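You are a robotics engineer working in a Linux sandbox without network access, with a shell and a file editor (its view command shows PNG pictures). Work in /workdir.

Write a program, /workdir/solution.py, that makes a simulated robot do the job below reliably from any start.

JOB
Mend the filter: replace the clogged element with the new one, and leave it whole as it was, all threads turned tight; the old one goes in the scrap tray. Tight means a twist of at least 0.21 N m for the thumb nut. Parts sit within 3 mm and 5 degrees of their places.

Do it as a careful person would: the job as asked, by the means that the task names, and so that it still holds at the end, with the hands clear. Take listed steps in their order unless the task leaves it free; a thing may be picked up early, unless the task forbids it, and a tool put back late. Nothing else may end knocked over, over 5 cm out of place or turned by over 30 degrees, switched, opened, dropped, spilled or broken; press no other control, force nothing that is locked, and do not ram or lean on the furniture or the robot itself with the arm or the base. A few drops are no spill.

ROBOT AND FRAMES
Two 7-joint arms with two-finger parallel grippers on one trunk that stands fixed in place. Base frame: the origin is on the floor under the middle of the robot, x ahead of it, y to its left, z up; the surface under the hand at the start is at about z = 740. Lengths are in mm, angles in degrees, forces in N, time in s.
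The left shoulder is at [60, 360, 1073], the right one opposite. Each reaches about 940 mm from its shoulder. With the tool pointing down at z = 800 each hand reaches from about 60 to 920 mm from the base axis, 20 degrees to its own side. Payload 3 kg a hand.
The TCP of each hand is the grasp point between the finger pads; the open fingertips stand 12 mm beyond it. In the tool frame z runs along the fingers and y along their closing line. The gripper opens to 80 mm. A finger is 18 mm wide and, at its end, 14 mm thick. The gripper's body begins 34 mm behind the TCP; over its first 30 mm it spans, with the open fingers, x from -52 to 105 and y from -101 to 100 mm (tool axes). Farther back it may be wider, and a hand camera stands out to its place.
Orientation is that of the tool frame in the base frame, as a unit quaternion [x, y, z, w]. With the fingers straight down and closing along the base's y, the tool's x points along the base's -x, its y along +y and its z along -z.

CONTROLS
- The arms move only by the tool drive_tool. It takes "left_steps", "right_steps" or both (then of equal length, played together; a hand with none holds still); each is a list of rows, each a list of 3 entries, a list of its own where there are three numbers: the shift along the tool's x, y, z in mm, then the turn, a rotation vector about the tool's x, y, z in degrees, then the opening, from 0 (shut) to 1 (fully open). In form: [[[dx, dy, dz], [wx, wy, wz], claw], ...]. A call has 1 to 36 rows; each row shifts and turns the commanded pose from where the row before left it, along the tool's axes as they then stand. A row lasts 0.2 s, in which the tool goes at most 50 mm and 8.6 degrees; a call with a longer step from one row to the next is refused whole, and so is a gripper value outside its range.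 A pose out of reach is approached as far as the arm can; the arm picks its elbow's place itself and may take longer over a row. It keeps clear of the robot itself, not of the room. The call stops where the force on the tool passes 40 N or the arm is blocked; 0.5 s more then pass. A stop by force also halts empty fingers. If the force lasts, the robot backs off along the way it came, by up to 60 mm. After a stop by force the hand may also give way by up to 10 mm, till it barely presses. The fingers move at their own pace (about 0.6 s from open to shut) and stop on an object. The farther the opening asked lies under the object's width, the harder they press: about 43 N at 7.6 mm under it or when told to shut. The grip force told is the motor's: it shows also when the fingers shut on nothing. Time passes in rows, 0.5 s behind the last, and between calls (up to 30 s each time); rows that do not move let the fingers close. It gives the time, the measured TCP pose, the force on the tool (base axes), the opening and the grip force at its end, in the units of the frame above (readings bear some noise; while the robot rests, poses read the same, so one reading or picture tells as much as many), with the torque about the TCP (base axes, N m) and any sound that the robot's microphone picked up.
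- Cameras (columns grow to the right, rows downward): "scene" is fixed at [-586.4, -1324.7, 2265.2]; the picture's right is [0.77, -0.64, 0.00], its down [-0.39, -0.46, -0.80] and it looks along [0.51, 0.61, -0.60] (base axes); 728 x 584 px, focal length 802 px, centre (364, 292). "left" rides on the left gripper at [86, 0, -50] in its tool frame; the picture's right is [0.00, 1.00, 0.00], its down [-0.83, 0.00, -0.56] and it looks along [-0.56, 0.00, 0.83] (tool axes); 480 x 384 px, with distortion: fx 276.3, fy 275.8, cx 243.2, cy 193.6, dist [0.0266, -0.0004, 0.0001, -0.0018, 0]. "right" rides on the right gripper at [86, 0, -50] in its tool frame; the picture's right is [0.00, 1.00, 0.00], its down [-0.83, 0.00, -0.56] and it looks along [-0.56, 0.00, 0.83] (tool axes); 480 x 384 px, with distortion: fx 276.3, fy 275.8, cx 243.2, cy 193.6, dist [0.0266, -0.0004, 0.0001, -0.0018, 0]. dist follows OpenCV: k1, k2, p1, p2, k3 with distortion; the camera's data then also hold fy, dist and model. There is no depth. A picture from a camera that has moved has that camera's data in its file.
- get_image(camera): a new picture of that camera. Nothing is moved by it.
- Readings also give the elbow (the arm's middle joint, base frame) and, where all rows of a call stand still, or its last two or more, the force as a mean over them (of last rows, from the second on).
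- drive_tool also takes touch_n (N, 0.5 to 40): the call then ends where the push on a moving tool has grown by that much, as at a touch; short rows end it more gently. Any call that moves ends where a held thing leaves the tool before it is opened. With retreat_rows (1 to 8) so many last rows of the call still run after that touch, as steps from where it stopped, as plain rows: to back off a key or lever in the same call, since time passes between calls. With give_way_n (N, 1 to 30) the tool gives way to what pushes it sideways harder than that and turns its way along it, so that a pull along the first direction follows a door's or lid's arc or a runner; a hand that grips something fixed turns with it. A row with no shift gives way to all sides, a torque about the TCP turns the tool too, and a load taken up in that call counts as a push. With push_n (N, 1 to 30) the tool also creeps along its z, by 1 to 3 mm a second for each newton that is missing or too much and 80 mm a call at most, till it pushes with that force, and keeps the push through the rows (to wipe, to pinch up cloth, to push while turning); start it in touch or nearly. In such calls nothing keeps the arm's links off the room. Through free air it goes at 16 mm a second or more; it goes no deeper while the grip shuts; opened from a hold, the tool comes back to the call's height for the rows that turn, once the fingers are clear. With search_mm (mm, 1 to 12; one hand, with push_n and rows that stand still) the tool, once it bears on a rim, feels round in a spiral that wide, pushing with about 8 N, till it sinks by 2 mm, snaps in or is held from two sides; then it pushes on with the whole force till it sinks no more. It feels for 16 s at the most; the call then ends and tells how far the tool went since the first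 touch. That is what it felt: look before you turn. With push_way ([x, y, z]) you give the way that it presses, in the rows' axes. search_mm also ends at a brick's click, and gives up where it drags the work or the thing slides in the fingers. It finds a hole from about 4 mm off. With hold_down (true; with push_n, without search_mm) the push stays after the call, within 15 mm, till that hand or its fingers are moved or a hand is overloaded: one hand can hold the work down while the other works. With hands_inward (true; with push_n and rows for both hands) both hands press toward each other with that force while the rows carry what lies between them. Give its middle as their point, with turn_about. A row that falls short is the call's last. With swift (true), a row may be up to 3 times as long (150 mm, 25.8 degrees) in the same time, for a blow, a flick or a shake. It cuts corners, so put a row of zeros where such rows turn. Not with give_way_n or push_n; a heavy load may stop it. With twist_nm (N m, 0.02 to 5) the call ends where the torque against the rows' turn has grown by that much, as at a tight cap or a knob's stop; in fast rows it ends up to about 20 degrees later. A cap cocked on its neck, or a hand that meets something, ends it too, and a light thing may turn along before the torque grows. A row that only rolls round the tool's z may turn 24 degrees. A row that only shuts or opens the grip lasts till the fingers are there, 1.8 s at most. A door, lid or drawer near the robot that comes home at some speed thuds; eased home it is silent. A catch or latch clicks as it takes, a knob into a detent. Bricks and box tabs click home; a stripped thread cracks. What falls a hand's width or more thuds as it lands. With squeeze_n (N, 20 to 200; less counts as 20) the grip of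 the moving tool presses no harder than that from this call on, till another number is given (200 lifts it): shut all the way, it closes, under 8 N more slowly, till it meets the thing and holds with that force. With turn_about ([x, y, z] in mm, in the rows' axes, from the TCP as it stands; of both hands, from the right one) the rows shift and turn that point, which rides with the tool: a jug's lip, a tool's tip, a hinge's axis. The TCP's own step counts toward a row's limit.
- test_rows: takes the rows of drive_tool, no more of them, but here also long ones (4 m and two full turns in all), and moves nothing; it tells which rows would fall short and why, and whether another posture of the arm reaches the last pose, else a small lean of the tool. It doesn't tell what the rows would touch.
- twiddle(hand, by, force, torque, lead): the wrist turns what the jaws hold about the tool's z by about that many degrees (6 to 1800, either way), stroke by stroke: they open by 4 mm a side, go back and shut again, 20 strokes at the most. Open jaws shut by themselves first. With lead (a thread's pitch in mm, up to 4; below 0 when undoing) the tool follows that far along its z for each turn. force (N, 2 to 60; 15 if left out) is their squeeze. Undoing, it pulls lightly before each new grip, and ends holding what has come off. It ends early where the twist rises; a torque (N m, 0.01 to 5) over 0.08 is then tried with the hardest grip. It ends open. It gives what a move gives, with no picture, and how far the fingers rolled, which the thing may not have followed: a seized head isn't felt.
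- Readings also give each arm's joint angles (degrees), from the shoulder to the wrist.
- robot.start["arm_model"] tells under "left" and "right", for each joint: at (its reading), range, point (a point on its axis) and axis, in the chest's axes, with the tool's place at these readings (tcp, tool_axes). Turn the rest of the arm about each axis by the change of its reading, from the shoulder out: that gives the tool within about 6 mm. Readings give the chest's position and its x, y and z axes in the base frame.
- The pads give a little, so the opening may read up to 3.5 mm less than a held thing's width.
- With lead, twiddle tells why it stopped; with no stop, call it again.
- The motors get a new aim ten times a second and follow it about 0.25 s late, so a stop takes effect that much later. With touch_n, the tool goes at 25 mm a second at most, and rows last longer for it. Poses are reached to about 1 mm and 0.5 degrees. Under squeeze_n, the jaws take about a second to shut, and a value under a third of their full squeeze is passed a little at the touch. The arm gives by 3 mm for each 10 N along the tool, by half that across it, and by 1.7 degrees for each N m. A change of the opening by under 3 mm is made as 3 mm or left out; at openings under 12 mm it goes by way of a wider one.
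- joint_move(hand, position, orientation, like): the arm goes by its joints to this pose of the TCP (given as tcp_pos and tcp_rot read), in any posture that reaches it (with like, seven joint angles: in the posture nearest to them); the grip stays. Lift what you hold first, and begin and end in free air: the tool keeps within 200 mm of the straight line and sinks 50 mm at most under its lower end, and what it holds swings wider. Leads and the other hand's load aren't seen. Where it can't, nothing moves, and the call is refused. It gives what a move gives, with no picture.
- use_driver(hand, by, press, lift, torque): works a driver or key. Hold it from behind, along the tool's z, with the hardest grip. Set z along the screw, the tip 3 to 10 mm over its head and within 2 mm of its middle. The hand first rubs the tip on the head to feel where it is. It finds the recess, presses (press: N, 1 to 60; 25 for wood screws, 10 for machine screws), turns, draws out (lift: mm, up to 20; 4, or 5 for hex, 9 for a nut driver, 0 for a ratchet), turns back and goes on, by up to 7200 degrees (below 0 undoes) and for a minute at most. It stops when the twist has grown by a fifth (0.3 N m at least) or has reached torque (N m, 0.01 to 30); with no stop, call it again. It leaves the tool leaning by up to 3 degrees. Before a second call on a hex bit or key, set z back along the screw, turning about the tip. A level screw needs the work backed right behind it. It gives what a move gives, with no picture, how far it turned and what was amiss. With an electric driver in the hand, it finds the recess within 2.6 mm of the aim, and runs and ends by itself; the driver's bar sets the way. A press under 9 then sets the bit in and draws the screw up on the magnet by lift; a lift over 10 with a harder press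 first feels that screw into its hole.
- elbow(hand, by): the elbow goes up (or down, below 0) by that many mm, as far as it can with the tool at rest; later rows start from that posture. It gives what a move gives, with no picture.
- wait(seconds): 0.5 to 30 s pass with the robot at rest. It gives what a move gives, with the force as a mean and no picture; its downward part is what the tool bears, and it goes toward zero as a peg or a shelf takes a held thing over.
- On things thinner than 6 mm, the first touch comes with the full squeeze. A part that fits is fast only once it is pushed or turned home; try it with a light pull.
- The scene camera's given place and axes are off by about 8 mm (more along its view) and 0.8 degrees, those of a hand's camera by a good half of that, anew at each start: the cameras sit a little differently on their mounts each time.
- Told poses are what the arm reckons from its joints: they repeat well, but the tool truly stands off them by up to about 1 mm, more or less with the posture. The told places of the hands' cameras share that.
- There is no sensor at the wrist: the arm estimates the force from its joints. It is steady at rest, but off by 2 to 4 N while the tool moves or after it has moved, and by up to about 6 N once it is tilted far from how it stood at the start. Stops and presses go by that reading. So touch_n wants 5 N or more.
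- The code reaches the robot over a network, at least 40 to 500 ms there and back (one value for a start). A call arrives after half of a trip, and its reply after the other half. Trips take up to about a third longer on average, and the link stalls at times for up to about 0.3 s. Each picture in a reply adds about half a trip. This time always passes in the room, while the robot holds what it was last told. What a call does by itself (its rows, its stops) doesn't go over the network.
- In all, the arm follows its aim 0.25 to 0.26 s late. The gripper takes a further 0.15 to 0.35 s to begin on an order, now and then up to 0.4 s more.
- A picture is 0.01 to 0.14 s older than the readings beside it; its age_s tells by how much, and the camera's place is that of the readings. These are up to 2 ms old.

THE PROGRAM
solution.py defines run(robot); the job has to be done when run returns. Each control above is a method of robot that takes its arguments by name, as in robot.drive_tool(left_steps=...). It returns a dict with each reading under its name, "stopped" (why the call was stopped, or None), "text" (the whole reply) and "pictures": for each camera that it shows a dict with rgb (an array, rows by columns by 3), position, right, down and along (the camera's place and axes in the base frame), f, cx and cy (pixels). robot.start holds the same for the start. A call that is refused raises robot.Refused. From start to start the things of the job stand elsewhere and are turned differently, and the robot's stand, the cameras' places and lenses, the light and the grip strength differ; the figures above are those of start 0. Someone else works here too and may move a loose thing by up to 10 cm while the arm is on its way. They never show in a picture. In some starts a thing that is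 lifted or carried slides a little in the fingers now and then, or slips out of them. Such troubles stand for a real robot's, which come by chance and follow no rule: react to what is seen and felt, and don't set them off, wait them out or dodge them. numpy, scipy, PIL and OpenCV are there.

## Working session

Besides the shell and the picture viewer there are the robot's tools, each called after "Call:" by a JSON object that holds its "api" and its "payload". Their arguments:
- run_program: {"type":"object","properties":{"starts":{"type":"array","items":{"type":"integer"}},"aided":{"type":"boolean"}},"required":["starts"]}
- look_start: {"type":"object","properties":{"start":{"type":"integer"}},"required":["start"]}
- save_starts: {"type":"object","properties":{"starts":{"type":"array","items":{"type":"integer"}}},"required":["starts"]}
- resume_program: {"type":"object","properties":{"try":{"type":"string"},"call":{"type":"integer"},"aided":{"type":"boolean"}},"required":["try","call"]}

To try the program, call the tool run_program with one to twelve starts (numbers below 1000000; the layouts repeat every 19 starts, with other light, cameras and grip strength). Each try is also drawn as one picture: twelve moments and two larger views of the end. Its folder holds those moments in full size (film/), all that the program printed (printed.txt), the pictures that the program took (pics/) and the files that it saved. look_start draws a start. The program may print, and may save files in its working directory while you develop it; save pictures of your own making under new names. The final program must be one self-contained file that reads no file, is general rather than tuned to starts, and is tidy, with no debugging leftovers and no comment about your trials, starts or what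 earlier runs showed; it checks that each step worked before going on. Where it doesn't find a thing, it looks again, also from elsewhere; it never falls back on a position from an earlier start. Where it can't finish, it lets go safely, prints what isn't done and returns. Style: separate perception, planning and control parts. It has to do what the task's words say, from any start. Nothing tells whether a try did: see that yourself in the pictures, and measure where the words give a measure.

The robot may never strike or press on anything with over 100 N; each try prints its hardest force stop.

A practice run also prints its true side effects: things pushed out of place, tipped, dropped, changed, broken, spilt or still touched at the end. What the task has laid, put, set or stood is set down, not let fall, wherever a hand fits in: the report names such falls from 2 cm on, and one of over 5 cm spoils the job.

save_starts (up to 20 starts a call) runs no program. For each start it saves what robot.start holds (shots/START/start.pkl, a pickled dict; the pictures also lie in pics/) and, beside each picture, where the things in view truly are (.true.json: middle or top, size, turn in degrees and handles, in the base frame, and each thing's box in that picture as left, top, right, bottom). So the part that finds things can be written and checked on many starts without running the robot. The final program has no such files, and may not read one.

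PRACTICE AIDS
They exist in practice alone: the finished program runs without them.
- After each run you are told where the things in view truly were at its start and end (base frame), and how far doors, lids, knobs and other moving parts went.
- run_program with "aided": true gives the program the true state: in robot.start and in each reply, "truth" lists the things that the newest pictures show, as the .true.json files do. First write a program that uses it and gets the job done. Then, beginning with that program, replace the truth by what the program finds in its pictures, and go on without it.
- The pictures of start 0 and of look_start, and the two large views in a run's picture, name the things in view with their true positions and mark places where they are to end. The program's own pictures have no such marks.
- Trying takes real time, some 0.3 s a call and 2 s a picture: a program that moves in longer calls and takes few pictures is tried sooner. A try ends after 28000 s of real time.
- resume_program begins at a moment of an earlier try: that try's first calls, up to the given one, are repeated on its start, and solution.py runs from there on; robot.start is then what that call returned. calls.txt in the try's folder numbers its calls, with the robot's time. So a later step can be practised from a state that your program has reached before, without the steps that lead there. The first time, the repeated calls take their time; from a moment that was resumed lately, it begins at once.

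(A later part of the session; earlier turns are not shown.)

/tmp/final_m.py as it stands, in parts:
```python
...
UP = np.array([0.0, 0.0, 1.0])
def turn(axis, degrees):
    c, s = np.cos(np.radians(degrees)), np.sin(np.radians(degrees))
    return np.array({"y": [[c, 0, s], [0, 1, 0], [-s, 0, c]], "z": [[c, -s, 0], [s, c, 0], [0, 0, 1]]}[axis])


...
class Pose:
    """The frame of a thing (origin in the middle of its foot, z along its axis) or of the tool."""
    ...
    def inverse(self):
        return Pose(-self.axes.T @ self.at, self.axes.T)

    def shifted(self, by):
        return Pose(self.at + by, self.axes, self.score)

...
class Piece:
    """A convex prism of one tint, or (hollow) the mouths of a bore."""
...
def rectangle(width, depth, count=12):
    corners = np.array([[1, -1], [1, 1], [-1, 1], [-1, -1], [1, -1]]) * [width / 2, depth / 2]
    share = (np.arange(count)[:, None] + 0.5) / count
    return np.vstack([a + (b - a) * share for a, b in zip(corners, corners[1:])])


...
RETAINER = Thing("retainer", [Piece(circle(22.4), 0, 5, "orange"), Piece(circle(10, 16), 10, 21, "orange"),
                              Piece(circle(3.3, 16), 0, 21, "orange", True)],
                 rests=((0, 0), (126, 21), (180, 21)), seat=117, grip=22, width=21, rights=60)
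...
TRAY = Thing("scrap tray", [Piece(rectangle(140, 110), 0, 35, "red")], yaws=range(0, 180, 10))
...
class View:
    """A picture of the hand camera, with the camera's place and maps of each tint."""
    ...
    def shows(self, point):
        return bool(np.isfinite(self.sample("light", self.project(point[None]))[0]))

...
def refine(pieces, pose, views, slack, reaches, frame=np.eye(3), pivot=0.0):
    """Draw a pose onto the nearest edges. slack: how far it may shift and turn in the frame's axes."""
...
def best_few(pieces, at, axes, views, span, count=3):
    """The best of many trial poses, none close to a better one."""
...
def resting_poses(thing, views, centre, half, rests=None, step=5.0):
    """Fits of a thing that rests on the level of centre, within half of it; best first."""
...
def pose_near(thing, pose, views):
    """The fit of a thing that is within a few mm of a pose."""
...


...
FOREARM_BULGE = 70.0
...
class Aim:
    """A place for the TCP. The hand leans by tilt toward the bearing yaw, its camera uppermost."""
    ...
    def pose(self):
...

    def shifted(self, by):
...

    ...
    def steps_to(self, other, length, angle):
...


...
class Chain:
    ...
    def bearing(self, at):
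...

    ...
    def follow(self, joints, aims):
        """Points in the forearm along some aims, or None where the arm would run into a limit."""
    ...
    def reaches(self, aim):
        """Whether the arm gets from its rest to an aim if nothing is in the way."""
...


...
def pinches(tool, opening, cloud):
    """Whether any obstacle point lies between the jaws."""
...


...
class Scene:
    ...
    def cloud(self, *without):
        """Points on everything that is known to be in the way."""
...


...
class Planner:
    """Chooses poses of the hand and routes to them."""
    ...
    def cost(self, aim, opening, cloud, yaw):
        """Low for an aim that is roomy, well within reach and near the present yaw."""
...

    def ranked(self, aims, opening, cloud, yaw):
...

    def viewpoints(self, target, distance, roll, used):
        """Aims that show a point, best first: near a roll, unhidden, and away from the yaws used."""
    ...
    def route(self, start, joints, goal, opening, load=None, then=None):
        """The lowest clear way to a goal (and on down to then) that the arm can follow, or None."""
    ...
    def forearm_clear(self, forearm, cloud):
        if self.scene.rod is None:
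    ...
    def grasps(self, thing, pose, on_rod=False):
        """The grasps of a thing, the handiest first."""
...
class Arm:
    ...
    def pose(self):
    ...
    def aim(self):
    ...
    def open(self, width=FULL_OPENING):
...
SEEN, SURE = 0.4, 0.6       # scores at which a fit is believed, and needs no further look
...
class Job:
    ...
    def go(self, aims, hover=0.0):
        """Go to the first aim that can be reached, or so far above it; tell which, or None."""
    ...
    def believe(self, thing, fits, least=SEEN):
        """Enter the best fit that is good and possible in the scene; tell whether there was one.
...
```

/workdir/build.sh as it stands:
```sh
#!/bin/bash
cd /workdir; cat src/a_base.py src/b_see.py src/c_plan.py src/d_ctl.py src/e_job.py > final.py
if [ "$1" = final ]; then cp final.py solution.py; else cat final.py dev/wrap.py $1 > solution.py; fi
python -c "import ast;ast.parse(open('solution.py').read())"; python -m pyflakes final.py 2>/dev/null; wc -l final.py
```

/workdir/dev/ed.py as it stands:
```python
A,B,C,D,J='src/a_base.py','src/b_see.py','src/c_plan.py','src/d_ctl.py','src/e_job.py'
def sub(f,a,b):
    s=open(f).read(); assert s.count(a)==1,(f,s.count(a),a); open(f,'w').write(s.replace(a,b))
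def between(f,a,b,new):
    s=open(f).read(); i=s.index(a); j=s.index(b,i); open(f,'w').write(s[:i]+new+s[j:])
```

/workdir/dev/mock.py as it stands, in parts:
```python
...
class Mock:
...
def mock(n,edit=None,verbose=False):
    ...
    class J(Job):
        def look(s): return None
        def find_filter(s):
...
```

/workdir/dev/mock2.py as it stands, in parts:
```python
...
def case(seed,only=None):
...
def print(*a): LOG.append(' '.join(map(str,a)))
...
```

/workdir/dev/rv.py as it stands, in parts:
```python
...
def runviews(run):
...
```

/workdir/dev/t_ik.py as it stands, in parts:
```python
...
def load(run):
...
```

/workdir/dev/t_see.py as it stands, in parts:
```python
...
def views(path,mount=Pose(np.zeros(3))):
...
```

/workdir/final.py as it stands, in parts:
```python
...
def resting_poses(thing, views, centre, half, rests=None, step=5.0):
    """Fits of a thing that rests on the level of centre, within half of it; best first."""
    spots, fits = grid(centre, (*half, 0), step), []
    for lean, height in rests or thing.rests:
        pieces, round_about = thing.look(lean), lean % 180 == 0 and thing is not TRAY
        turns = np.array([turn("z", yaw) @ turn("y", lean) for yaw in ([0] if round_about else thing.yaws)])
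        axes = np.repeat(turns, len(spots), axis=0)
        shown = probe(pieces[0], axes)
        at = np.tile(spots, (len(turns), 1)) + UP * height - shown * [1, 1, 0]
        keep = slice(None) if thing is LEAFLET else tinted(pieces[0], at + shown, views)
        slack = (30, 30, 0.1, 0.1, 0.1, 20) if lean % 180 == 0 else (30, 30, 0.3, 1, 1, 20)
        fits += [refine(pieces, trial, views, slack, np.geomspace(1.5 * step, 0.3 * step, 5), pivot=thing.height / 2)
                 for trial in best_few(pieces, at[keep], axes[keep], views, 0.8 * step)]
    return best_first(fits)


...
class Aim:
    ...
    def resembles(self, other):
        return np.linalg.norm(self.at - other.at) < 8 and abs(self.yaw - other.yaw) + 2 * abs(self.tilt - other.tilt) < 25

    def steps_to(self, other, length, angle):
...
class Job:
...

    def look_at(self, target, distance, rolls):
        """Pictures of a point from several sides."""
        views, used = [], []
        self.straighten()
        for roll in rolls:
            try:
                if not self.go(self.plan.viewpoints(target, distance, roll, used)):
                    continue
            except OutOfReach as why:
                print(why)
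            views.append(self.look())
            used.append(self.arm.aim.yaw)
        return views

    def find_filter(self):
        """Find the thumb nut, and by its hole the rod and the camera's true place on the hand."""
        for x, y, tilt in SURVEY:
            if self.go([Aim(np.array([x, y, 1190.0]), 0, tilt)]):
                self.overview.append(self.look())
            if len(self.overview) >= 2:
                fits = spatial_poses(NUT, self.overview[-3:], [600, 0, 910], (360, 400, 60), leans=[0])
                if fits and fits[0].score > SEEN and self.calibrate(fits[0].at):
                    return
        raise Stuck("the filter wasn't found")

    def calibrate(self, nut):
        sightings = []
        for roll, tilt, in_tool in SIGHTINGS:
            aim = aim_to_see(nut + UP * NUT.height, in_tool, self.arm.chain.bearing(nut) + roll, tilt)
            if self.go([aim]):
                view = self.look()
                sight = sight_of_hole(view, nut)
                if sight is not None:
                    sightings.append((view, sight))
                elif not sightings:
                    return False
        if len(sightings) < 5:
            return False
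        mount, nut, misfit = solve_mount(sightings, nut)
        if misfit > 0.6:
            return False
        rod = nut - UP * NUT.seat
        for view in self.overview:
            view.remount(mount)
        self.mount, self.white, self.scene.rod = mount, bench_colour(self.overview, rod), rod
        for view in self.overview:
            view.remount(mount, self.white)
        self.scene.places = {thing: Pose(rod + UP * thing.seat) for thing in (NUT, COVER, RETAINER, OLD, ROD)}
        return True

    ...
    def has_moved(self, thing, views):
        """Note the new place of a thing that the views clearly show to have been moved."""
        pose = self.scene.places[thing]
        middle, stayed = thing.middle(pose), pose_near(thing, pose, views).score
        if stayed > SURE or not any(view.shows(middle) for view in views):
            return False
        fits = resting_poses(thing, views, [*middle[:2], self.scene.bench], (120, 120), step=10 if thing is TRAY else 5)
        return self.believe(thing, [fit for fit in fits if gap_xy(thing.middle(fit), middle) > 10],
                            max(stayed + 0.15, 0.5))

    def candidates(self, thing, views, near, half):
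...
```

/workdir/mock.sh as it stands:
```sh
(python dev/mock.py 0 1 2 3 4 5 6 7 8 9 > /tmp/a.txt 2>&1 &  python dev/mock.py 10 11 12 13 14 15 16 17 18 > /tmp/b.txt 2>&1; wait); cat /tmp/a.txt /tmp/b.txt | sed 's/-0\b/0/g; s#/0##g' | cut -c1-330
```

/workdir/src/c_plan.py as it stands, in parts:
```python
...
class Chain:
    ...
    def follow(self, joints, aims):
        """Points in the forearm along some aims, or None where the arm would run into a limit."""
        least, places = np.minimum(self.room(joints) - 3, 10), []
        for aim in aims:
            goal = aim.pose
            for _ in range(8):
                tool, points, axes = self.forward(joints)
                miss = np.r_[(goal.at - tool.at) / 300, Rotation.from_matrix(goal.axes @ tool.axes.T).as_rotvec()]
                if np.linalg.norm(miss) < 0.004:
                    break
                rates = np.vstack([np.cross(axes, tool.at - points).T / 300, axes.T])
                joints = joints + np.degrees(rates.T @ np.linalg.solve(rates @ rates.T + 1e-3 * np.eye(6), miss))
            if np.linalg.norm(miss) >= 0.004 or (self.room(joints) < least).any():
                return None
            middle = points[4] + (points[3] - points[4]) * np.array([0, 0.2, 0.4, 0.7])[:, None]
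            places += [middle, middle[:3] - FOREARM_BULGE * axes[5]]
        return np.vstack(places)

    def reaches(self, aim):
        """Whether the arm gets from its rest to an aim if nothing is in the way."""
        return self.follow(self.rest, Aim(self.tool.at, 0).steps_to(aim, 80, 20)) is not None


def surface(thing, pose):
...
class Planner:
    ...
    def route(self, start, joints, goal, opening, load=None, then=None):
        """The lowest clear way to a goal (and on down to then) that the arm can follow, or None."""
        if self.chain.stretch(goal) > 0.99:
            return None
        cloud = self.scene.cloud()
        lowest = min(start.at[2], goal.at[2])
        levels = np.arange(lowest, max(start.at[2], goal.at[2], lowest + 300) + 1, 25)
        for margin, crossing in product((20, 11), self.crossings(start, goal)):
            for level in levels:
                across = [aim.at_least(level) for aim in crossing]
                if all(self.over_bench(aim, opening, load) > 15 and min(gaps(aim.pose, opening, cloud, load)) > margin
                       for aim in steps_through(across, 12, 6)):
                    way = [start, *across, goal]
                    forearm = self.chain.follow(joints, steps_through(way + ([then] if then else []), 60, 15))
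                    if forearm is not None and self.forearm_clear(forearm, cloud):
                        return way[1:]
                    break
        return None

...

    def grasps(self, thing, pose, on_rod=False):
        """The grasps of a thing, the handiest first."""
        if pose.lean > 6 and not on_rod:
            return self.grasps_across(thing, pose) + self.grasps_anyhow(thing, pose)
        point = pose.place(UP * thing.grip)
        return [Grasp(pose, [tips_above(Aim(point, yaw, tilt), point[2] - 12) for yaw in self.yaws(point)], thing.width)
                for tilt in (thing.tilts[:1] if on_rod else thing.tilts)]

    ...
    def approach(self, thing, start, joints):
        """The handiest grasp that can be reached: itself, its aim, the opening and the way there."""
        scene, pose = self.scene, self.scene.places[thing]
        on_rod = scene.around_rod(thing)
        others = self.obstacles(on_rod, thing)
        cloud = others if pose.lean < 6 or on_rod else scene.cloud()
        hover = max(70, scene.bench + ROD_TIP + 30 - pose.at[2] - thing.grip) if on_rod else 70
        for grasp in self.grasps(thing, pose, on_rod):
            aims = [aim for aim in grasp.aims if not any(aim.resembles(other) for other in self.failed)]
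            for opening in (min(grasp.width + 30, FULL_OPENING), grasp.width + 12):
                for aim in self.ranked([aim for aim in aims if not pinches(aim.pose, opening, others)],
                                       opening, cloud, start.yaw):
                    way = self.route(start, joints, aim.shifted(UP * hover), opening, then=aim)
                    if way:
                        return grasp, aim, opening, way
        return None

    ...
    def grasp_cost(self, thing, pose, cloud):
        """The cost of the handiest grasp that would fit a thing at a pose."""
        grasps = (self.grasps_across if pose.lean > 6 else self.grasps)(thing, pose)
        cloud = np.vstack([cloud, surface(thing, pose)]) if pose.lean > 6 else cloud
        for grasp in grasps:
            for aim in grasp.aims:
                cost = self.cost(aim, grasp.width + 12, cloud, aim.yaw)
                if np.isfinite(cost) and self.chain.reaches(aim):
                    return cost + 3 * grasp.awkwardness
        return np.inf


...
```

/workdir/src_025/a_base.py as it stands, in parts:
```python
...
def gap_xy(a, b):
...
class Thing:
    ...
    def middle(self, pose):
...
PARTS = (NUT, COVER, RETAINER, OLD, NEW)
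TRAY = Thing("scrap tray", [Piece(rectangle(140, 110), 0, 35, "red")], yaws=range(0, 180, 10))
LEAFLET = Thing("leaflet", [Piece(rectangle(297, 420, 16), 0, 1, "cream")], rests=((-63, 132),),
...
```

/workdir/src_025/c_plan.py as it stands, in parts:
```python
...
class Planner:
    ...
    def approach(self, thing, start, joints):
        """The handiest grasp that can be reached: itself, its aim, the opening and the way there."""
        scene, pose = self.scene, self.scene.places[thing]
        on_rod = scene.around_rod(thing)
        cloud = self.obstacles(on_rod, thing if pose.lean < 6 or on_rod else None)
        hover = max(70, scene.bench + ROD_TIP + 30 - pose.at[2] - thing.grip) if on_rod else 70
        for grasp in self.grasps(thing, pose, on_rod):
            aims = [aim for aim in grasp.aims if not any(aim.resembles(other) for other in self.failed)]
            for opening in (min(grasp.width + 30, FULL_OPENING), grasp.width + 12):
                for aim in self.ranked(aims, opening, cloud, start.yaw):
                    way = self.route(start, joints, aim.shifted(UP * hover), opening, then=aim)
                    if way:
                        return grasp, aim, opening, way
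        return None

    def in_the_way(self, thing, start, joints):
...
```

View /tmp/s.png

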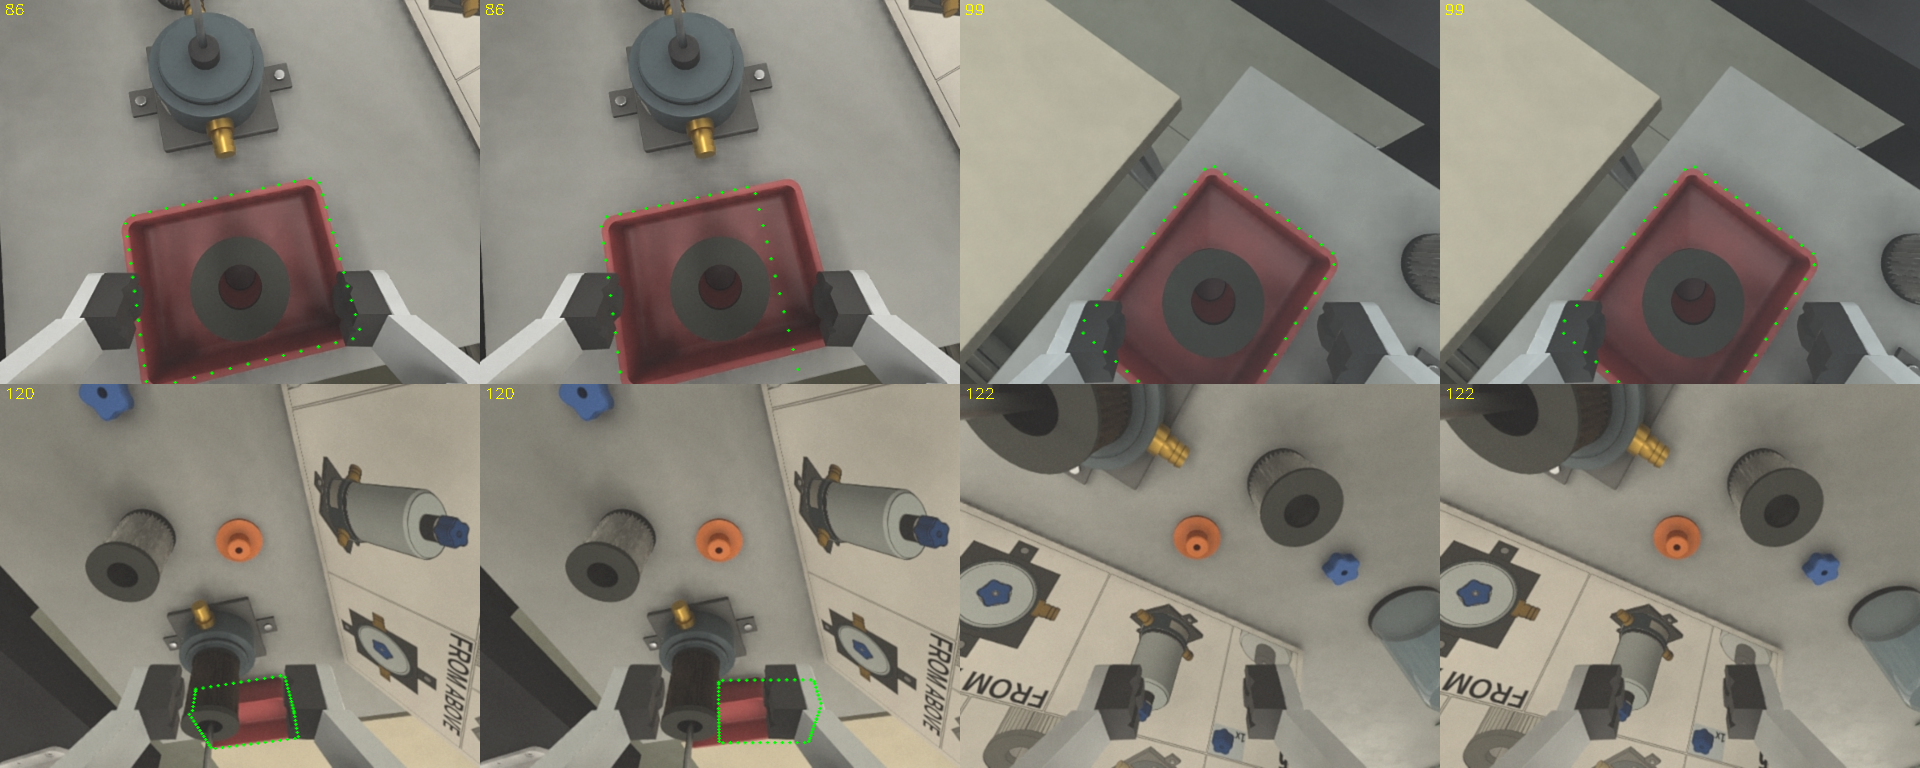

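```bash
cd /workdir && cat > /tmp/t.py <<'EOF'
exec(open('dev/rv.py').read())
import re
data=[]
for run in [f'025_start{n}' for n in (19,20,21,22,23,24,25,26,27,28,29,31)]+[f'026_start{n}' for n in (100,102,103,105,106,110,111)]:
    V,rod=runviews(run); L=open(f'runs/{run}/log.txt').read()
    seg=L.split('PUT_IN_TRAY')[-1].split('BRING')[0]; ns=[int(x) for x in re.findall(r'#(\d+) look',seg)]
    far=[int(x) for x in re.findall(r'#(\d+) look',L.split('BRING')[0])]
    far=[n for n in far if V[n].tool.at[2]>1080 and V[n].shows(rod+[-10,-160,20])]
    data.append((run,rod,[V[n] for n in ns[:1]+ns[-1:]],[V[n] for n in far[-2:]]))
pickle.dump([(r,rod,[(v.picture,v.tool.at,v.tool.axes,v.opening,(v.told.inverse()@v.camera).at,(v.told.inverse()@v.camera).axes,v.white) for v in a],[(v.picture,v.tool.at,v.tool.axes,v.opening,(v.told.inverse()@v.camera).at,(v.told.inverse()@v.camera).axes,v.white) for v in b]) for r,rod,a,b in data],open('/tmp/tray.pkl','wb'))
for w,d,h in ((140,110,35),(142,112,35),(144,114,35),(146,116,35),(144,114,33),(144,114,37),(148,118,35)):
    TRAY.pieces[0]=Piece(rectangle(w,d),0,h,'red')
    s=np.array([[pose_near(TRAY,Pose(rod+[-10,-160,0]),[v]).score for v in a] for _,rod,a,b in data]); f=[pose_near(TRAY,Pose(rod+[-10,-160,0]),b).score for _,rod,a,b in data if b]
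    print(w,d,h,'%.2f %.2f min %.2f %.2f far %.2f %.2f'%(*s.mean(0),*s.min(0),np.mean(f),np.min(f)))
EOF
python /tmp/t.py
```

```text
140 110 35 0.69 0.50 min 0.58 0.40 far 0.67 0.60
142 112 35 0.79 0.78 min 0.72 0.66 far 0.76 0.65
144 114 35 0.82 0.90 min 0.71 0.84 far 0.70 0.59
146 116 35 0.71 0.67 min 0.63 0.52 far 0.61 0.50
144 114 33 0.82 0.88 min 0.73 0.83 far 0.73 0.64
144 114 37 0.76 0.78 min 0.62 0.60 far 0.67 0.53
148 118 35 0.70 0.65 min 0.63 0.54 far 0.49 0.41
```

```bash
cd /workdir && sed -i 's/Piece(rectangle(140, 110), 0, 35, "red")/Piece(rectangle(143, 113), 0, 34, "red")/' src/a_base.py && ./build.sh && cat > /tmp/t.py <<'EOF'
exec(open('dev/rv.py').read())
import re
rng=np.random.default_rng(0)
for run in [f'026_start{n}' for n in (100,101,102,103,104,105,106,109,110,111)]+['018_start12']:
    try: V,rod=runviews(run)
    except Exception as e: print(run,e); continue
    L=open(f'runs/{run}/log.txt').read(); out=[]
    for seg in L.split('INSPECT')[1:]:
        ns=[int(x) for x in re.findall(r'#(\d+) look',seg.split('believe')[0])]
        if len(ns)!=2: continue
        vs=[V[n] for n in ns]; p=Pose(rod+[-10,-160,0])
        if not any(v.shows(TRAY.middle(p)) for v in vs): continue
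        st=pose_near(TRAY,p,vs).score
        if st>0.6: out.append('%.2f'%st); continue
        f=[f for f in resting_poses(TRAY,vs,p.at,(120,120),step=10) if gap_xy(f.at,p.at)>10]
        out.append('%.2f/%.2f%s'%(st,f[0].score if f else 0,'!' if f and f[0].score>max(st+.15,.5) else ''))
    print(run,*out)
D=pickle.load(open('/tmp/tray.pkl','rb')); out=[]
for r,rod,a,b in D:
    pic,ta,tx,o,ma,mx,w=a[0]; v=View(pic,Pose(ta,tx),o,Pose(ma,mx),w); t=rod+[-10,-160,0]
    ang=rng.uniform(0,7); p=Pose(t+rng.uniform(40,100)*np.array([np.cos(ang),np.sin(ang),0]))
    st=pose_near(TRAY,p,[v]).score; f=resting_poses(TRAY,[v],p.at,(120,120),step=10)
    out.append('%.2f/%.2f(%.0f)'%(st,f[0].score,gap_xy(f[0].at,t)))
print(*out)
EOF
python /tmp/t.py
```

```text
1631 final.py
026_start100 0.41/0.51 0.49/0.37
026_start101 0.52/0.41 0.24/0.44 0.52/0.31 0.68 0.47/0.43 0.78 0.28/0.36 0.46/0.35 0.78 0.70 0.75 0.58/0.48 0.54/0.41 0.65 0.64 0.75 0.70 0.59/0.47 0.74 0.58/0.22 0.67
026_start102 0.43/0.37 0.44/0.32 0.51/0.31 0.35/0.18 0.36/0.21 0.45/0.05 0.49/0.11 0.48/0.25
026_start103 0.40/0.39 0.56/0.39 0.27/0.29 0.26/0.30 0.41/0.22 0.42/0.39 0.57/0.30 0.47/0.26
026_start104 0.29/0.13 0.55/0.34 0.36/0.37 0.32/0.50! 0.77 0.12/0.00 0.52/0.43 0.41/0.42 0.53/0.29
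026_start105 0.39/0.35 0.68
026_start106 0.41/0.33 0.36/0.39 0.48/0.44 0.47/0.37
026_start109 0.37/0.33 0.48/0.36 0.53/0.44 0.54/0.19 0.62 0.53/0.26 0.48/0.49 0.54/0.20 0.69 0.54/0.37 0.02/0.00 0.43/0.40 0.11/0.13 0.40/0.14 0.37/0.19 0.40/0.19
026_start110 0.68 0.55/0.33 0.36/0.22 0.57/0.33 0.25/0.28
026_start111 0.50/0.30 0.59/0.34 0.28/0.25 0.56/0.44 0.64 0.42/0.35
018_start12 0.64 0.55/0.26 0.51/0.54 0.49/0.52
-0.02/0.63(22) -0.00/0.91(1) -0.04/0.51(20) 0.01/0.35(20) 0.01/0.41(15) 0.02/0.89(1) 0.24/0.35(16) -0.01/0.80(1) 0.01/0.47(20) 0.05/0.87(1) 0.12/0.37(19) 0.08/0.95(1) 0.01/0.42(16) 0.06/0.99(1) 0.06/0.91(1) 0.07/0.32(18) -0.02/0.37(16) 0.05/0.94(0) 0.01/0.67(23)
```

```bash
cd /workdir && cat > /tmp/e.py <<'EOF'
exec(open('dev/ed.py').read())
sub(B,'''        fits += [refine(pieces, trial, views, slack, np.geomspace(1.5 * step, 0.3 * step, 5), pivot=thing.height / 2)
                 for trial in best_few(pieces, at[keep], axes[keep], views, 0.8 * step)]
''','''        trials = best_few(pieces, at[keep], axes[keep], views, 0.8 * step)
        if thing is TRAY:       # one of its corners fits as well crosswise
            trials += [trial @ Pose(np.zeros(3), turn("z", 90)) for trial in trials]
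        fits += [refine(pieces, trial, views, slack, np.geomspace(1.5 * step, 0.3 * step, 5), pivot=thing.height / 2)
                 for trial in trials]
''')
sub(J,'''        fits = resting_poses(thing, views, [*middle[:2], self.scene.bench], (120, 120), step=10 if thing is TRAY else 5)
        return self.believe(thing, [fit for fit in fits if gap_xy(thing.middle(fit), middle) > 10],
                            max(stayed + 0.15, 0.5))
''','''        step, least = (10, SURE) if thing is TRAY else (5, 0.5)
        fits = resting_poses(thing, views, [*middle[:2], self.scene.bench], (120, 120), step=step)
        return self.believe(thing, [fit for fit in fits if gap_xy(thing.middle(fit), middle) > 10],
                            max(stayed + 0.15, least))
''')
EOF
python /tmp/e.py && ./build.sh && sed -i 's/max(st+.15,.5)/max(st+.15,.6)/' /tmp/t.py && python /tmp/t.py
```

```text
1635 final.py
026_start100 0.41/0.51 0.49/0.37
026_start101 0.52/0.41 0.24/0.44 0.52/0.41 0.68 0.47/0.43 0.78 0.28/0.36 0.46/0.35 0.78 0.70 0.75 0.58/0.48 0.54/0.43 0.65 0.64 0.75 0.70 0.59/0.47 0.74 0.58/0.54 0.67
026_start102 0.43/0.43 0.44/0.32 0.51/0.31 0.35/0.19 0.36/0.21 0.45/0.06 0.49/0.11 0.48/0.25
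026_start103 0.40/0.39 0.56/0.39 0.27/0.29 0.26/0.30 0.41/0.36 0.42/0.39 0.57/0.32 0.47/0.30
026_start104 0.29/0.20 0.55/0.34 0.36/0.37 0.32/0.50 0.77 0.12/0.00 0.52/0.43 0.41/0.42 0.53/0.29
026_start105 0.39/0.35 0.68
026_start106 0.41/0.33 0.36/0.39 0.48/0.49 0.47/0.37
026_start109 0.37/0.33 0.48/0.36 0.53/0.44 0.54/0.26 0.62 0.53/0.26 0.48/0.49 0.54/0.22 0.69 0.54/0.37 0.02/0.00 0.43/0.40 0.11/0.13 0.40/0.14 0.37/0.19 0.40/0.19
026_start110 0.68 0.55/0.34 0.36/0.29 0.57/0.36 0.25/0.28
026_start111 0.50/0.31 0.59/0.34 0.28/0.25 0.56/0.44 0.64 0.42/0.35
018_start12 0.64 0.55/0.30 0.51/0.54 0.49/0.52
-0.02/0.86(1) -0.00/0.91(1) -0.04/0.83(1) 0.01/0.64(21) 0.01/0.81(1) 0.02/0.89(1) 0.24/0.70(21) -0.01/0.80(1) 0.01/0.95(1) 0.05/0.87(1) 0.12/0.87(1) 0.08/0.95(1) 0.01/0.87(0) 0.06/0.99(1) 0.06/0.91(1) 0.07/0.53(21) -0.02/0.91(1) 0.05/0.94(0) 0.01/0.67(23)
```

```bash
cd /workdir && cat > /tmp/t128.py <<'EOF'
import sys; sys.argv=['x','0','0']
exec(open('dev/mock2.py').read())
ap=Planner.approach; cnt=[0]
def dbg(s,thing,start,joints):
    p=s.scene.places[thing]
    if thing is RETAINER and p.lean>100 and p.at[1]>400:
        builtins.print(p.at,p.heading,joints); cl=s.scene.cloud()
        for g in s.grasps(thing,p)[:14]:
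            for a in g.aims:
                c=s.cost(a,g.width+12,cl,a.yaw)
                builtins.print('aw %.0f roll %.0f tilt %.0f cost %.0f'%(g.awkwardness,a.yaw-s.chain.bearing(a.at),a.tilt,c),s.chain.reaches(a),np.isfinite(c) and bool(s.route(start,joints,a.shifted(UP*70),g.width+12,then=a)))
        sys.exit()
    return ap(s,thing,start,joints)
Planner.approach=dbg
case(128)
EOF
python /tmp/t128.py
```

```text
[542. 443. 771.] -21.74419465399236 [  5.  26. -11. 118. -10.  64. -21.]
aw 71 roll -31 tilt 65 cost inf True False
aw 76 roll -31 tilt 60 cost inf True False
aw 81 roll -31 tilt 55 cost inf True False
aw 86 roll -31 tilt 50 cost -11 True False
aw 91 roll -31 tilt 45 cost -10 True False
aw 96 roll -31 tilt 40 cost -10 True False
aw 101 roll -31 tilt 35 cost -10 True True
aw 106 roll -31 tilt 30 cost -10 True True
aw 111 roll -31 tilt 25 cost -10 True True
aw 116 roll -31 tilt 20 cost -11 True True
aw 121 roll -31 tilt 15 cost -12 True True
aw 126 roll -31 tilt 10 cost -13 True True
aw 131 roll -31 tilt 5 cost -14 True True
aw 136 roll -31 tilt 0 cost -16 True True
```

```bash
cd /workdir && cat > /tmp/e.py <<'EOF'
exec(open('dev/ed.py').read())
sub(C,'''
    def reaches(self, aim):
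        """Whether the arm gets from its rest to an aim if nothing is in the way."""
        return self.follow(self.rest, Aim(self.tool.at, 0).steps_to(aim, 80, 20)) is not None
''','')
sub(C,'''        """Points in the forearm along some aims, or None where the arm would run into a limit."""''','''        """Points in the forearm at each of some aims, or None where the arm would run into a limit."""''')
sub(C,'''            places += [middle, middle[:3] - FOREARM_BULGE * axes[5]]
        return np.vstack(places)
''','''            places.append(np.vstack([middle, middle[:3] - FOREARM_BULGE * axes[5]]))
        return places
''')
sub(C,"if forearm is not None and self.forearm_clear(forearm, cloud):","if forearm and self.forearm_clear(np.vstack(forearm), cloud):")
sub(C,'''    def grasps(self, thing''','''    def reaches(self, aim, cloud):
        """Whether the arm, coming from its rest, can be at an aim."""
        forearm = self.chain.follow(self.chain.rest, Aim(self.chain.tool.at, 0).steps_to(aim, 80, 20))
        return bool(forearm) and self.forearm_clear(forearm[-1], cloud)

    def grasps(self, thing''')
sub(C,"self.chain.reaches(aim)","self.reaches(aim, cloud)")
EOF
python /tmp/e.py && ./build.sh && python dev/mock2.py 128 129 300 | cut -c1-400; (timeout 500 python dev/mock2.py 200 240 > /tmp/m2a.txt &  timeout 500 python dev/mock2.py 240 280 > /tmp/m2b.txt; wait); cat /tmp/m2a.txt /tmp/m2b.txt | grep -v "OK.*carries \(7\|8\|9\|10\) .*shoves 0" | cut -c1-170; cat /tmp/m2a.txt /tmp/m2b.txt | wc -l
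```

```text
1636 final.py
128 OK (5, 'retainer', [-94.0, 136.0], 126, -47) carries 10 10s | [] shoves 0 
208 OK (7, 'thumb nut', [86.0, -31.0], 90, -54) carries 16 101s | ['e retainer and the new element'] shoves 0  
211 OK (1, 'cover', [145.0, -121.0], 91, -80) carries 8 6s | [] shoves 1 
212 FAIL (0, 'thumb nut', [18.0, -76.0], 90, 174) carries 0 251s | [] shoves 6 3 FAIL unreachable [460.   0.] rows 113 0 room 23 jm 1 251s  
14
```

```bash
cd /workdir; tail -2 /tmp/m2b.txt | cut -c1-100; for n in 241 213; do timeout 200 python -c "
import sys,faulthandler; faulthandler.dump_traceback_later(40,repeat=True)
sys.argv=['x','0','0','600']; src=open('dev/mock2.py').read().replace('j.out.append(\'@@\')','builtins.print(info,flush=True)'); exec(src); case($n)" > /tmp/m$n.txt 2>/tmp/me$n.txt & done; wait; for n in 241 213; do cat /tmp/m$n.txt; grep -v "^  File \"/" /tmp/me$n.txt | awk '{print $NF}' | tr '\n' ' '; echo; done
```

```text
240 OK (7, 'thumb nut', [-109.0, 62.0], 90, 86) carries 9 5s | [] shoves 0 
[(3, 'clogged element', [-111.0, 19.0], 90, 26)]
(0:00:40)! first): turn frame> (0:00:40)! first): box_distance gaps <genexpr> route approach approach approach pick bring b mend mock case <module> (0:00:40)! first): box_distance gaps <genexpr> route approach approach approach pick bring b mend mock case <module> (0:00:40)! first): box_distance gaps <genexpr> route approach approach approach pick bring b mend mock case <module> 
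[(1, 'cover', [78.0, 47.0], 91, -55)]
213 OK (1, 'cover', [78.0, 47.0], 91, -55) carries 9 26s | ['er: blocked by the new element'] shoves 3 
```

```bash
cd /workdir && cp -r src /tmp/src_nopre && cat > /tmp/e.py <<'EOF'
exec(open('dev/ed.py').read())
sub(C,'''                for aim in self.ranked([aim for aim in aims if not pinches(aim.pose, opening, others)],
                                       opening, cloud, start.yaw):
                    way = self.route(start, joints, aim.shifted(UP * hover), opening, then=aim)
                    if way:
                        return grasp, aim, opening, way
''','''                for aim in self.ranked(aims, opening, cloud, start.yaw):
                    if not pinches(aim.pose, opening, others) and (pose.lean < 6 or self.reaches(aim, cloud)):
                        way = self.route(start, joints, aim.shifted(UP * hover), opening, then=aim)
                        if way:
                            return grasp, aim, opening, way
''')
EOF
python /tmp/e.py && ./build.sh && cat > /tmp/runm.sh <<'EOF'
#!/bin/bash
# usage: runm.sh FROM TO out
seq $1 $(($2-1)) | xargs -P 2 -I{} sh -c 'timeout 150 python dev/mock2.py {} $(({}+1)) || echo {} TIMEOUT' > $3 2>&1
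EOF
chmod +x /tmp/runm.sh; export OMP_NUM_THREADS=1 OPENBLAS_NUM_THREADS=1; /tmp/runm.sh 200 300 /tmp/r1.txt;  sort -n /tmp/r1.txt | grep -v "OK.*carries \(7\|8\|9\|10\) .*shoves 0" | cut -c1-170; wc -l /tmp/r1.txt
```

```text
1636 final.py
Still running in the background as job /tmp/bash_jobs.1000/3b825ab72cdb (pid 8347).
```

```bash
cat /tmp/bash_jobs.1000/3b825ab72cdb/stdout
```

```text
1636 final.py
208 OK (7, 'thumb nut', [86.0, -31.0], 90, -54) carries 16 96s | ['e retainer and the new element'] shoves 0  
211 OK (1, 'cover', [145.0, -121.0], 91, -80) carries 8 5s | [] shoves 1 
212 TIMEOUT
213 OK (1, 'cover', [78.0, 47.0], 91, -55) carries 9 22s | ['er: blocked by the new element'] shoves 3 
214 TIMEOUT
217 FAIL (5, 'retainer', [152.0, -59.0], 126, 7) carries 5 55s | [] shoves 6 8 FAIL unreachable [710.   0.] rows 418 149 room 27 jm 1 55s 
221 FAIL (2, 'retainer', [82.0, -46.0], 126, 108) carries 2 19s | [] shoves 6 12 FAIL unreachable [760.  50.] rows 223 52 room 31 jm 1 19s 
222 FAIL (3, 'clogged element', [118.0, -131.0], 90, -100) carries 3 20s | [] shoves 6 13 FAIL unreachable [760.  50.] rows 283 83 room 31 jm 1 20s 
233 FAIL (0, 'thumb nut', [-26.0, -90.0], 90, -122) carries 0 107s | [] shoves 6 5 FAIL unreachable [ 460. -100.] rows 104 0 room 29 jm 0 107 
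241 TIMEOUT
244 OK (7, 'thumb nut', [-50.0, -73.0], 90, 122) carries 15 24s | ['e retainer and the new element'] shoves 0  
246 OK (5, 'retainer', [105.0, 14.0], 126, -71) carries 12 68s | ['er: blocked by the new element'] shoves 0  
260 FAIL (7, 'thumb nut', [108.0, 67.0], 90, -108) carries 7 60s | [] shoves 6 13 FAIL unreachable [760.  50.] rows 547 233 room 23 jm 2 60 
262 OK (5, 'retainer', [-95.0, -64.0], 180, 121) carries 11 23s | [] shoves 0  
266 OK (3, 'clogged element', [127.0, -105.0], 90, -67) carries 9 10s | ['nt: blocked by the new element'] shoves 1 
272 TIMEOUT
274 FAIL (4, 'new element', [140.0, -15.0], 90, 62) carries 4 78s | [] shoves 6 8 FAIL unreachable [710.   0.] rows 347 108 room 34 jm 1 78s 
275 OK (1, 'cover', [-110.0, -8.0], 91, 71) carries 8 5s | [] shoves 1 
282 OK (6, 'cover', [-96.0, 95.0], 91, 146) carries 9 14s | [] shoves 3 
284 OK (1, 'cover', [-120.0, 60.0], 91, -46) carries 8 6s | [] shoves 1 
289 OK (5, 'retainer', [53.0, 167.0], 180, 106) carries 11 15s | [] shoves 0  
290 OK (2, 'retainer', [90.0, 96.0], 126, 124) carries 10 55s | ['retainer: blocked by the cover'] shoves 1 
292 OK (7, 'thumb nut', [50.0, -74.0], 90, -97) carries 11 24s | ['blocked by the clogged element'] shoves 1  
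298 FAIL (3, 'clogged element', [117.0, -54.0], 90, 164) carries 3 18s | [] shoves 6 13 FAIL unreachable [760.  50.] rows 283 83 room 31 jm 1 18s 
100 /tmp/r1.txt
```

```bash
cd /workdir && awk 'length>120{print FILENAME": "FNR": "length}' src/*.py; python -m pyflakes final.py; python -m pycodestyle --max-line-length=120 final.py 2>/dev/null | head; grep -n -i "start [0-9]\|trial\|debug\|earlier run\|practice\|truth" final.py | head -20; bash mock.sh 2>&1 | cut -c1-50 | grep -c " ok "
```

```text
src/c_plan.py: 33: 122
296:    """The best of many trial poses, none close to a better one."""
339:        trials = best_few(pieces, at[keep], axes[keep], views, 0.8 * step)
341:            trials += [trial @ Pose(np.zeros(3), turn("z", 90)) for trial in trials]
342:        fits += [refine(pieces, trial, views, slack, np.geomspace(1.5 * step, 0.3 * step, 5), pivot=thing.height / 2)
343:                 for trial in trials]
349:    spots, trials = grid(centre, half, step), []
358:        trials += best_few(pieces, at[keep], axes[keep], views, step, count=6)
360:    return best_first(refine(thing.look(trial.lean), trial, views, slack, np.geomspace(2 * step, 1.5, 7),
361:                             pivot=thing.height / 2) for trial in best_first(trials)[:8])
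382:    fits = [refine(pieces, trial, views, slack, (5, 3, 2, 1.5)) for trial in best_few(pieces, at, axes, views, 2.0)]
19
python3.13: No module named pyflakes
```

```bash
cd /workdir && sed -i 's/\btrials\b/guesses/g; s/\btrial poses\b/guessed poses/; s/\btrial\b/guess/g' src/b_see.py && cat > /tmp/e.py <<'EOF'
exec(open('dev/ed.py').read())
sub(C,'''        return np.linalg.norm(self.at - other.at) < 8 and abs(self.yaw - other.yaw) + 2 * abs(self.tilt - other.tilt) < 25
''','''        swing = abs(self.yaw - other.yaw) + 2 * abs(self.tilt - other.tilt)
        return np.linalg.norm(self.at - other.at) < 8 and swing < 25
''')
EOF
python /tmp/e.py; ./build.sh final; awk 'length>120{print FILENAME": "FNR": "length}' src/*.py; cat > dev/unused.py <<'EOF'
import ast,re,collections
s=open('/workdir/final.py').read(); t=ast.parse(s)
use=collections.Counter()
for n in ast.walk(t):
    if isinstance(n,ast.Name) and isinstance(n.ctx,ast.Load): use[n.id]+=1
    if isinstance(n,ast.Attribute) and isinstance(n.ctx,ast.Load): use[n.attr]+=1
for n in ast.walk(t):
    if isinstance(n,(ast.FunctionDef,ast.ClassDef)) and not use[n.name] and not n.name.startswith('__'): print('def',n.name)
    if isinstance(n,ast.Attribute) and isinstance(n.ctx,ast.Store) and not use[n.attr]: print('attr',n.attr)
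    if isinstance(n,ast.alias) and not use[n.asname or n.name]: print('import',n.name)
    if isinstance(n,ast.FunctionDef):
        loads={x.id for x in ast.walk(n) if isinstance(x,ast.Name) and isinstance(x.ctx,ast.Load)}
        st={x.id for x in ast.walk(n) if isinstance(x,ast.Name) and isinstance(x.ctx,ast.Store)}|{a.arg for a in n.args.args}
        if st-loads-{'_','self'}: print('local',n.name,st-loads-{'_','self'})
for n in t.body:
    if isinstance(n,ast.Assign):
        for x in ast.walk(n.targets[0]):
            if isinstance(x,ast.Name) and not use[x.id]: print('const',x.id)
import builtins
defined={x.id for x in ast.walk(t) if isinstance(x,ast.Name) and isinstance(x.ctx,ast.Store)}|{n.name for n in ast.walk(t) if isinstance(n,(ast.FunctionDef,ast.ClassDef))}|{a.arg for a in ast.walk(t) if isinstance(a,ast.arg)}|{a.asname or a.name for a in ast.walk(t) if isinstance(a,ast.alias)}|{h.name for h in ast.walk(t) if isinstance(h,ast.ExceptHandler)}|set(dir(builtins))
print('undefined',{x.id for x in ast.walk(t) if isinstance(x,ast.Name)}-defined)
EOF
python dev/unused.py; cmp solution.py final.py && echo same
```

```text
1637 final.py
def run
undefined set()
same
```

```bash
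cd /workdir && cat > /tmp/e.py <<'EOF'
exec(open('dev/ed.py').read())
sub(J,'''    def look_at(self, target, distance, rolls):
''','''    def look_from(self, aims):
        """A picture from the first aim that can be reached, or None."""
        try:
            if not self.go(aims):
                return None
        except OutOfReach as why:
            print(why)
        return self.look()

    def look_at(self, target, distance, rolls):
''')
sub(J,'''            try:
                if not self.go(self.plan.viewpoints(target, distance, roll, used)):
                    continue
            except OutOfReach as why:
                print(why)
            views.append(self.look())
            used.append(self.arm.aim.yaw)
''','''            if view := self.look_from(self.plan.viewpoints(target, distance, roll, used)):
                views.append(view)
                used.append(self.arm.aim.yaw)
''')
sub(J,'''            if self.go([Aim(np.array([x, y, 1190.0]), 0, tilt)]):
                self.overview.append(self.look())
''','''            if view := self.look_from([Aim(np.array([x, y, 1190.0]), 0, tilt)]):
                self.overview.append(view)
''')
sub(J,'''            if self.go([aim]):
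                view = self.look()
                sight''','''            if view := self.look_from([aim]):
                sight''')
EOF
python /tmp/e.py; sed -i 's/def look(s): return None/def look(s): return 1/' dev/mock.py; ./build.sh final; python dev/unused.py; python dev/mock.py 3 12 | cut -c1-100
```

```text
1641 final.py
def run
undefined set()
3 ok [460.   0.] rows 653 268 room 21 jm 1 5s xxxxxxxxx 1 thu<39/-0 >60,120@53/0 cov<67/0 >20,340@25
12 ok [760.  50.] rows 668 259 room 13 jm 1 4s -x-x-xxxx 1 thu<39/0 >-60,180@11/0 cov<25/-0 >-60,300
```

```bash
cd /workdir && wc -l solution.py && md5sum solution.py && python -c "import ast;ast.parse(open('solution.py').read());print('ok')" && ls runs | tail -5
```

```text
1641 solution.py
234fdb8d52aaf549a15f5a3b2069abe5  solution.py
ok
026_start107
026_start108
026_start109
026_start110
026_start111
```

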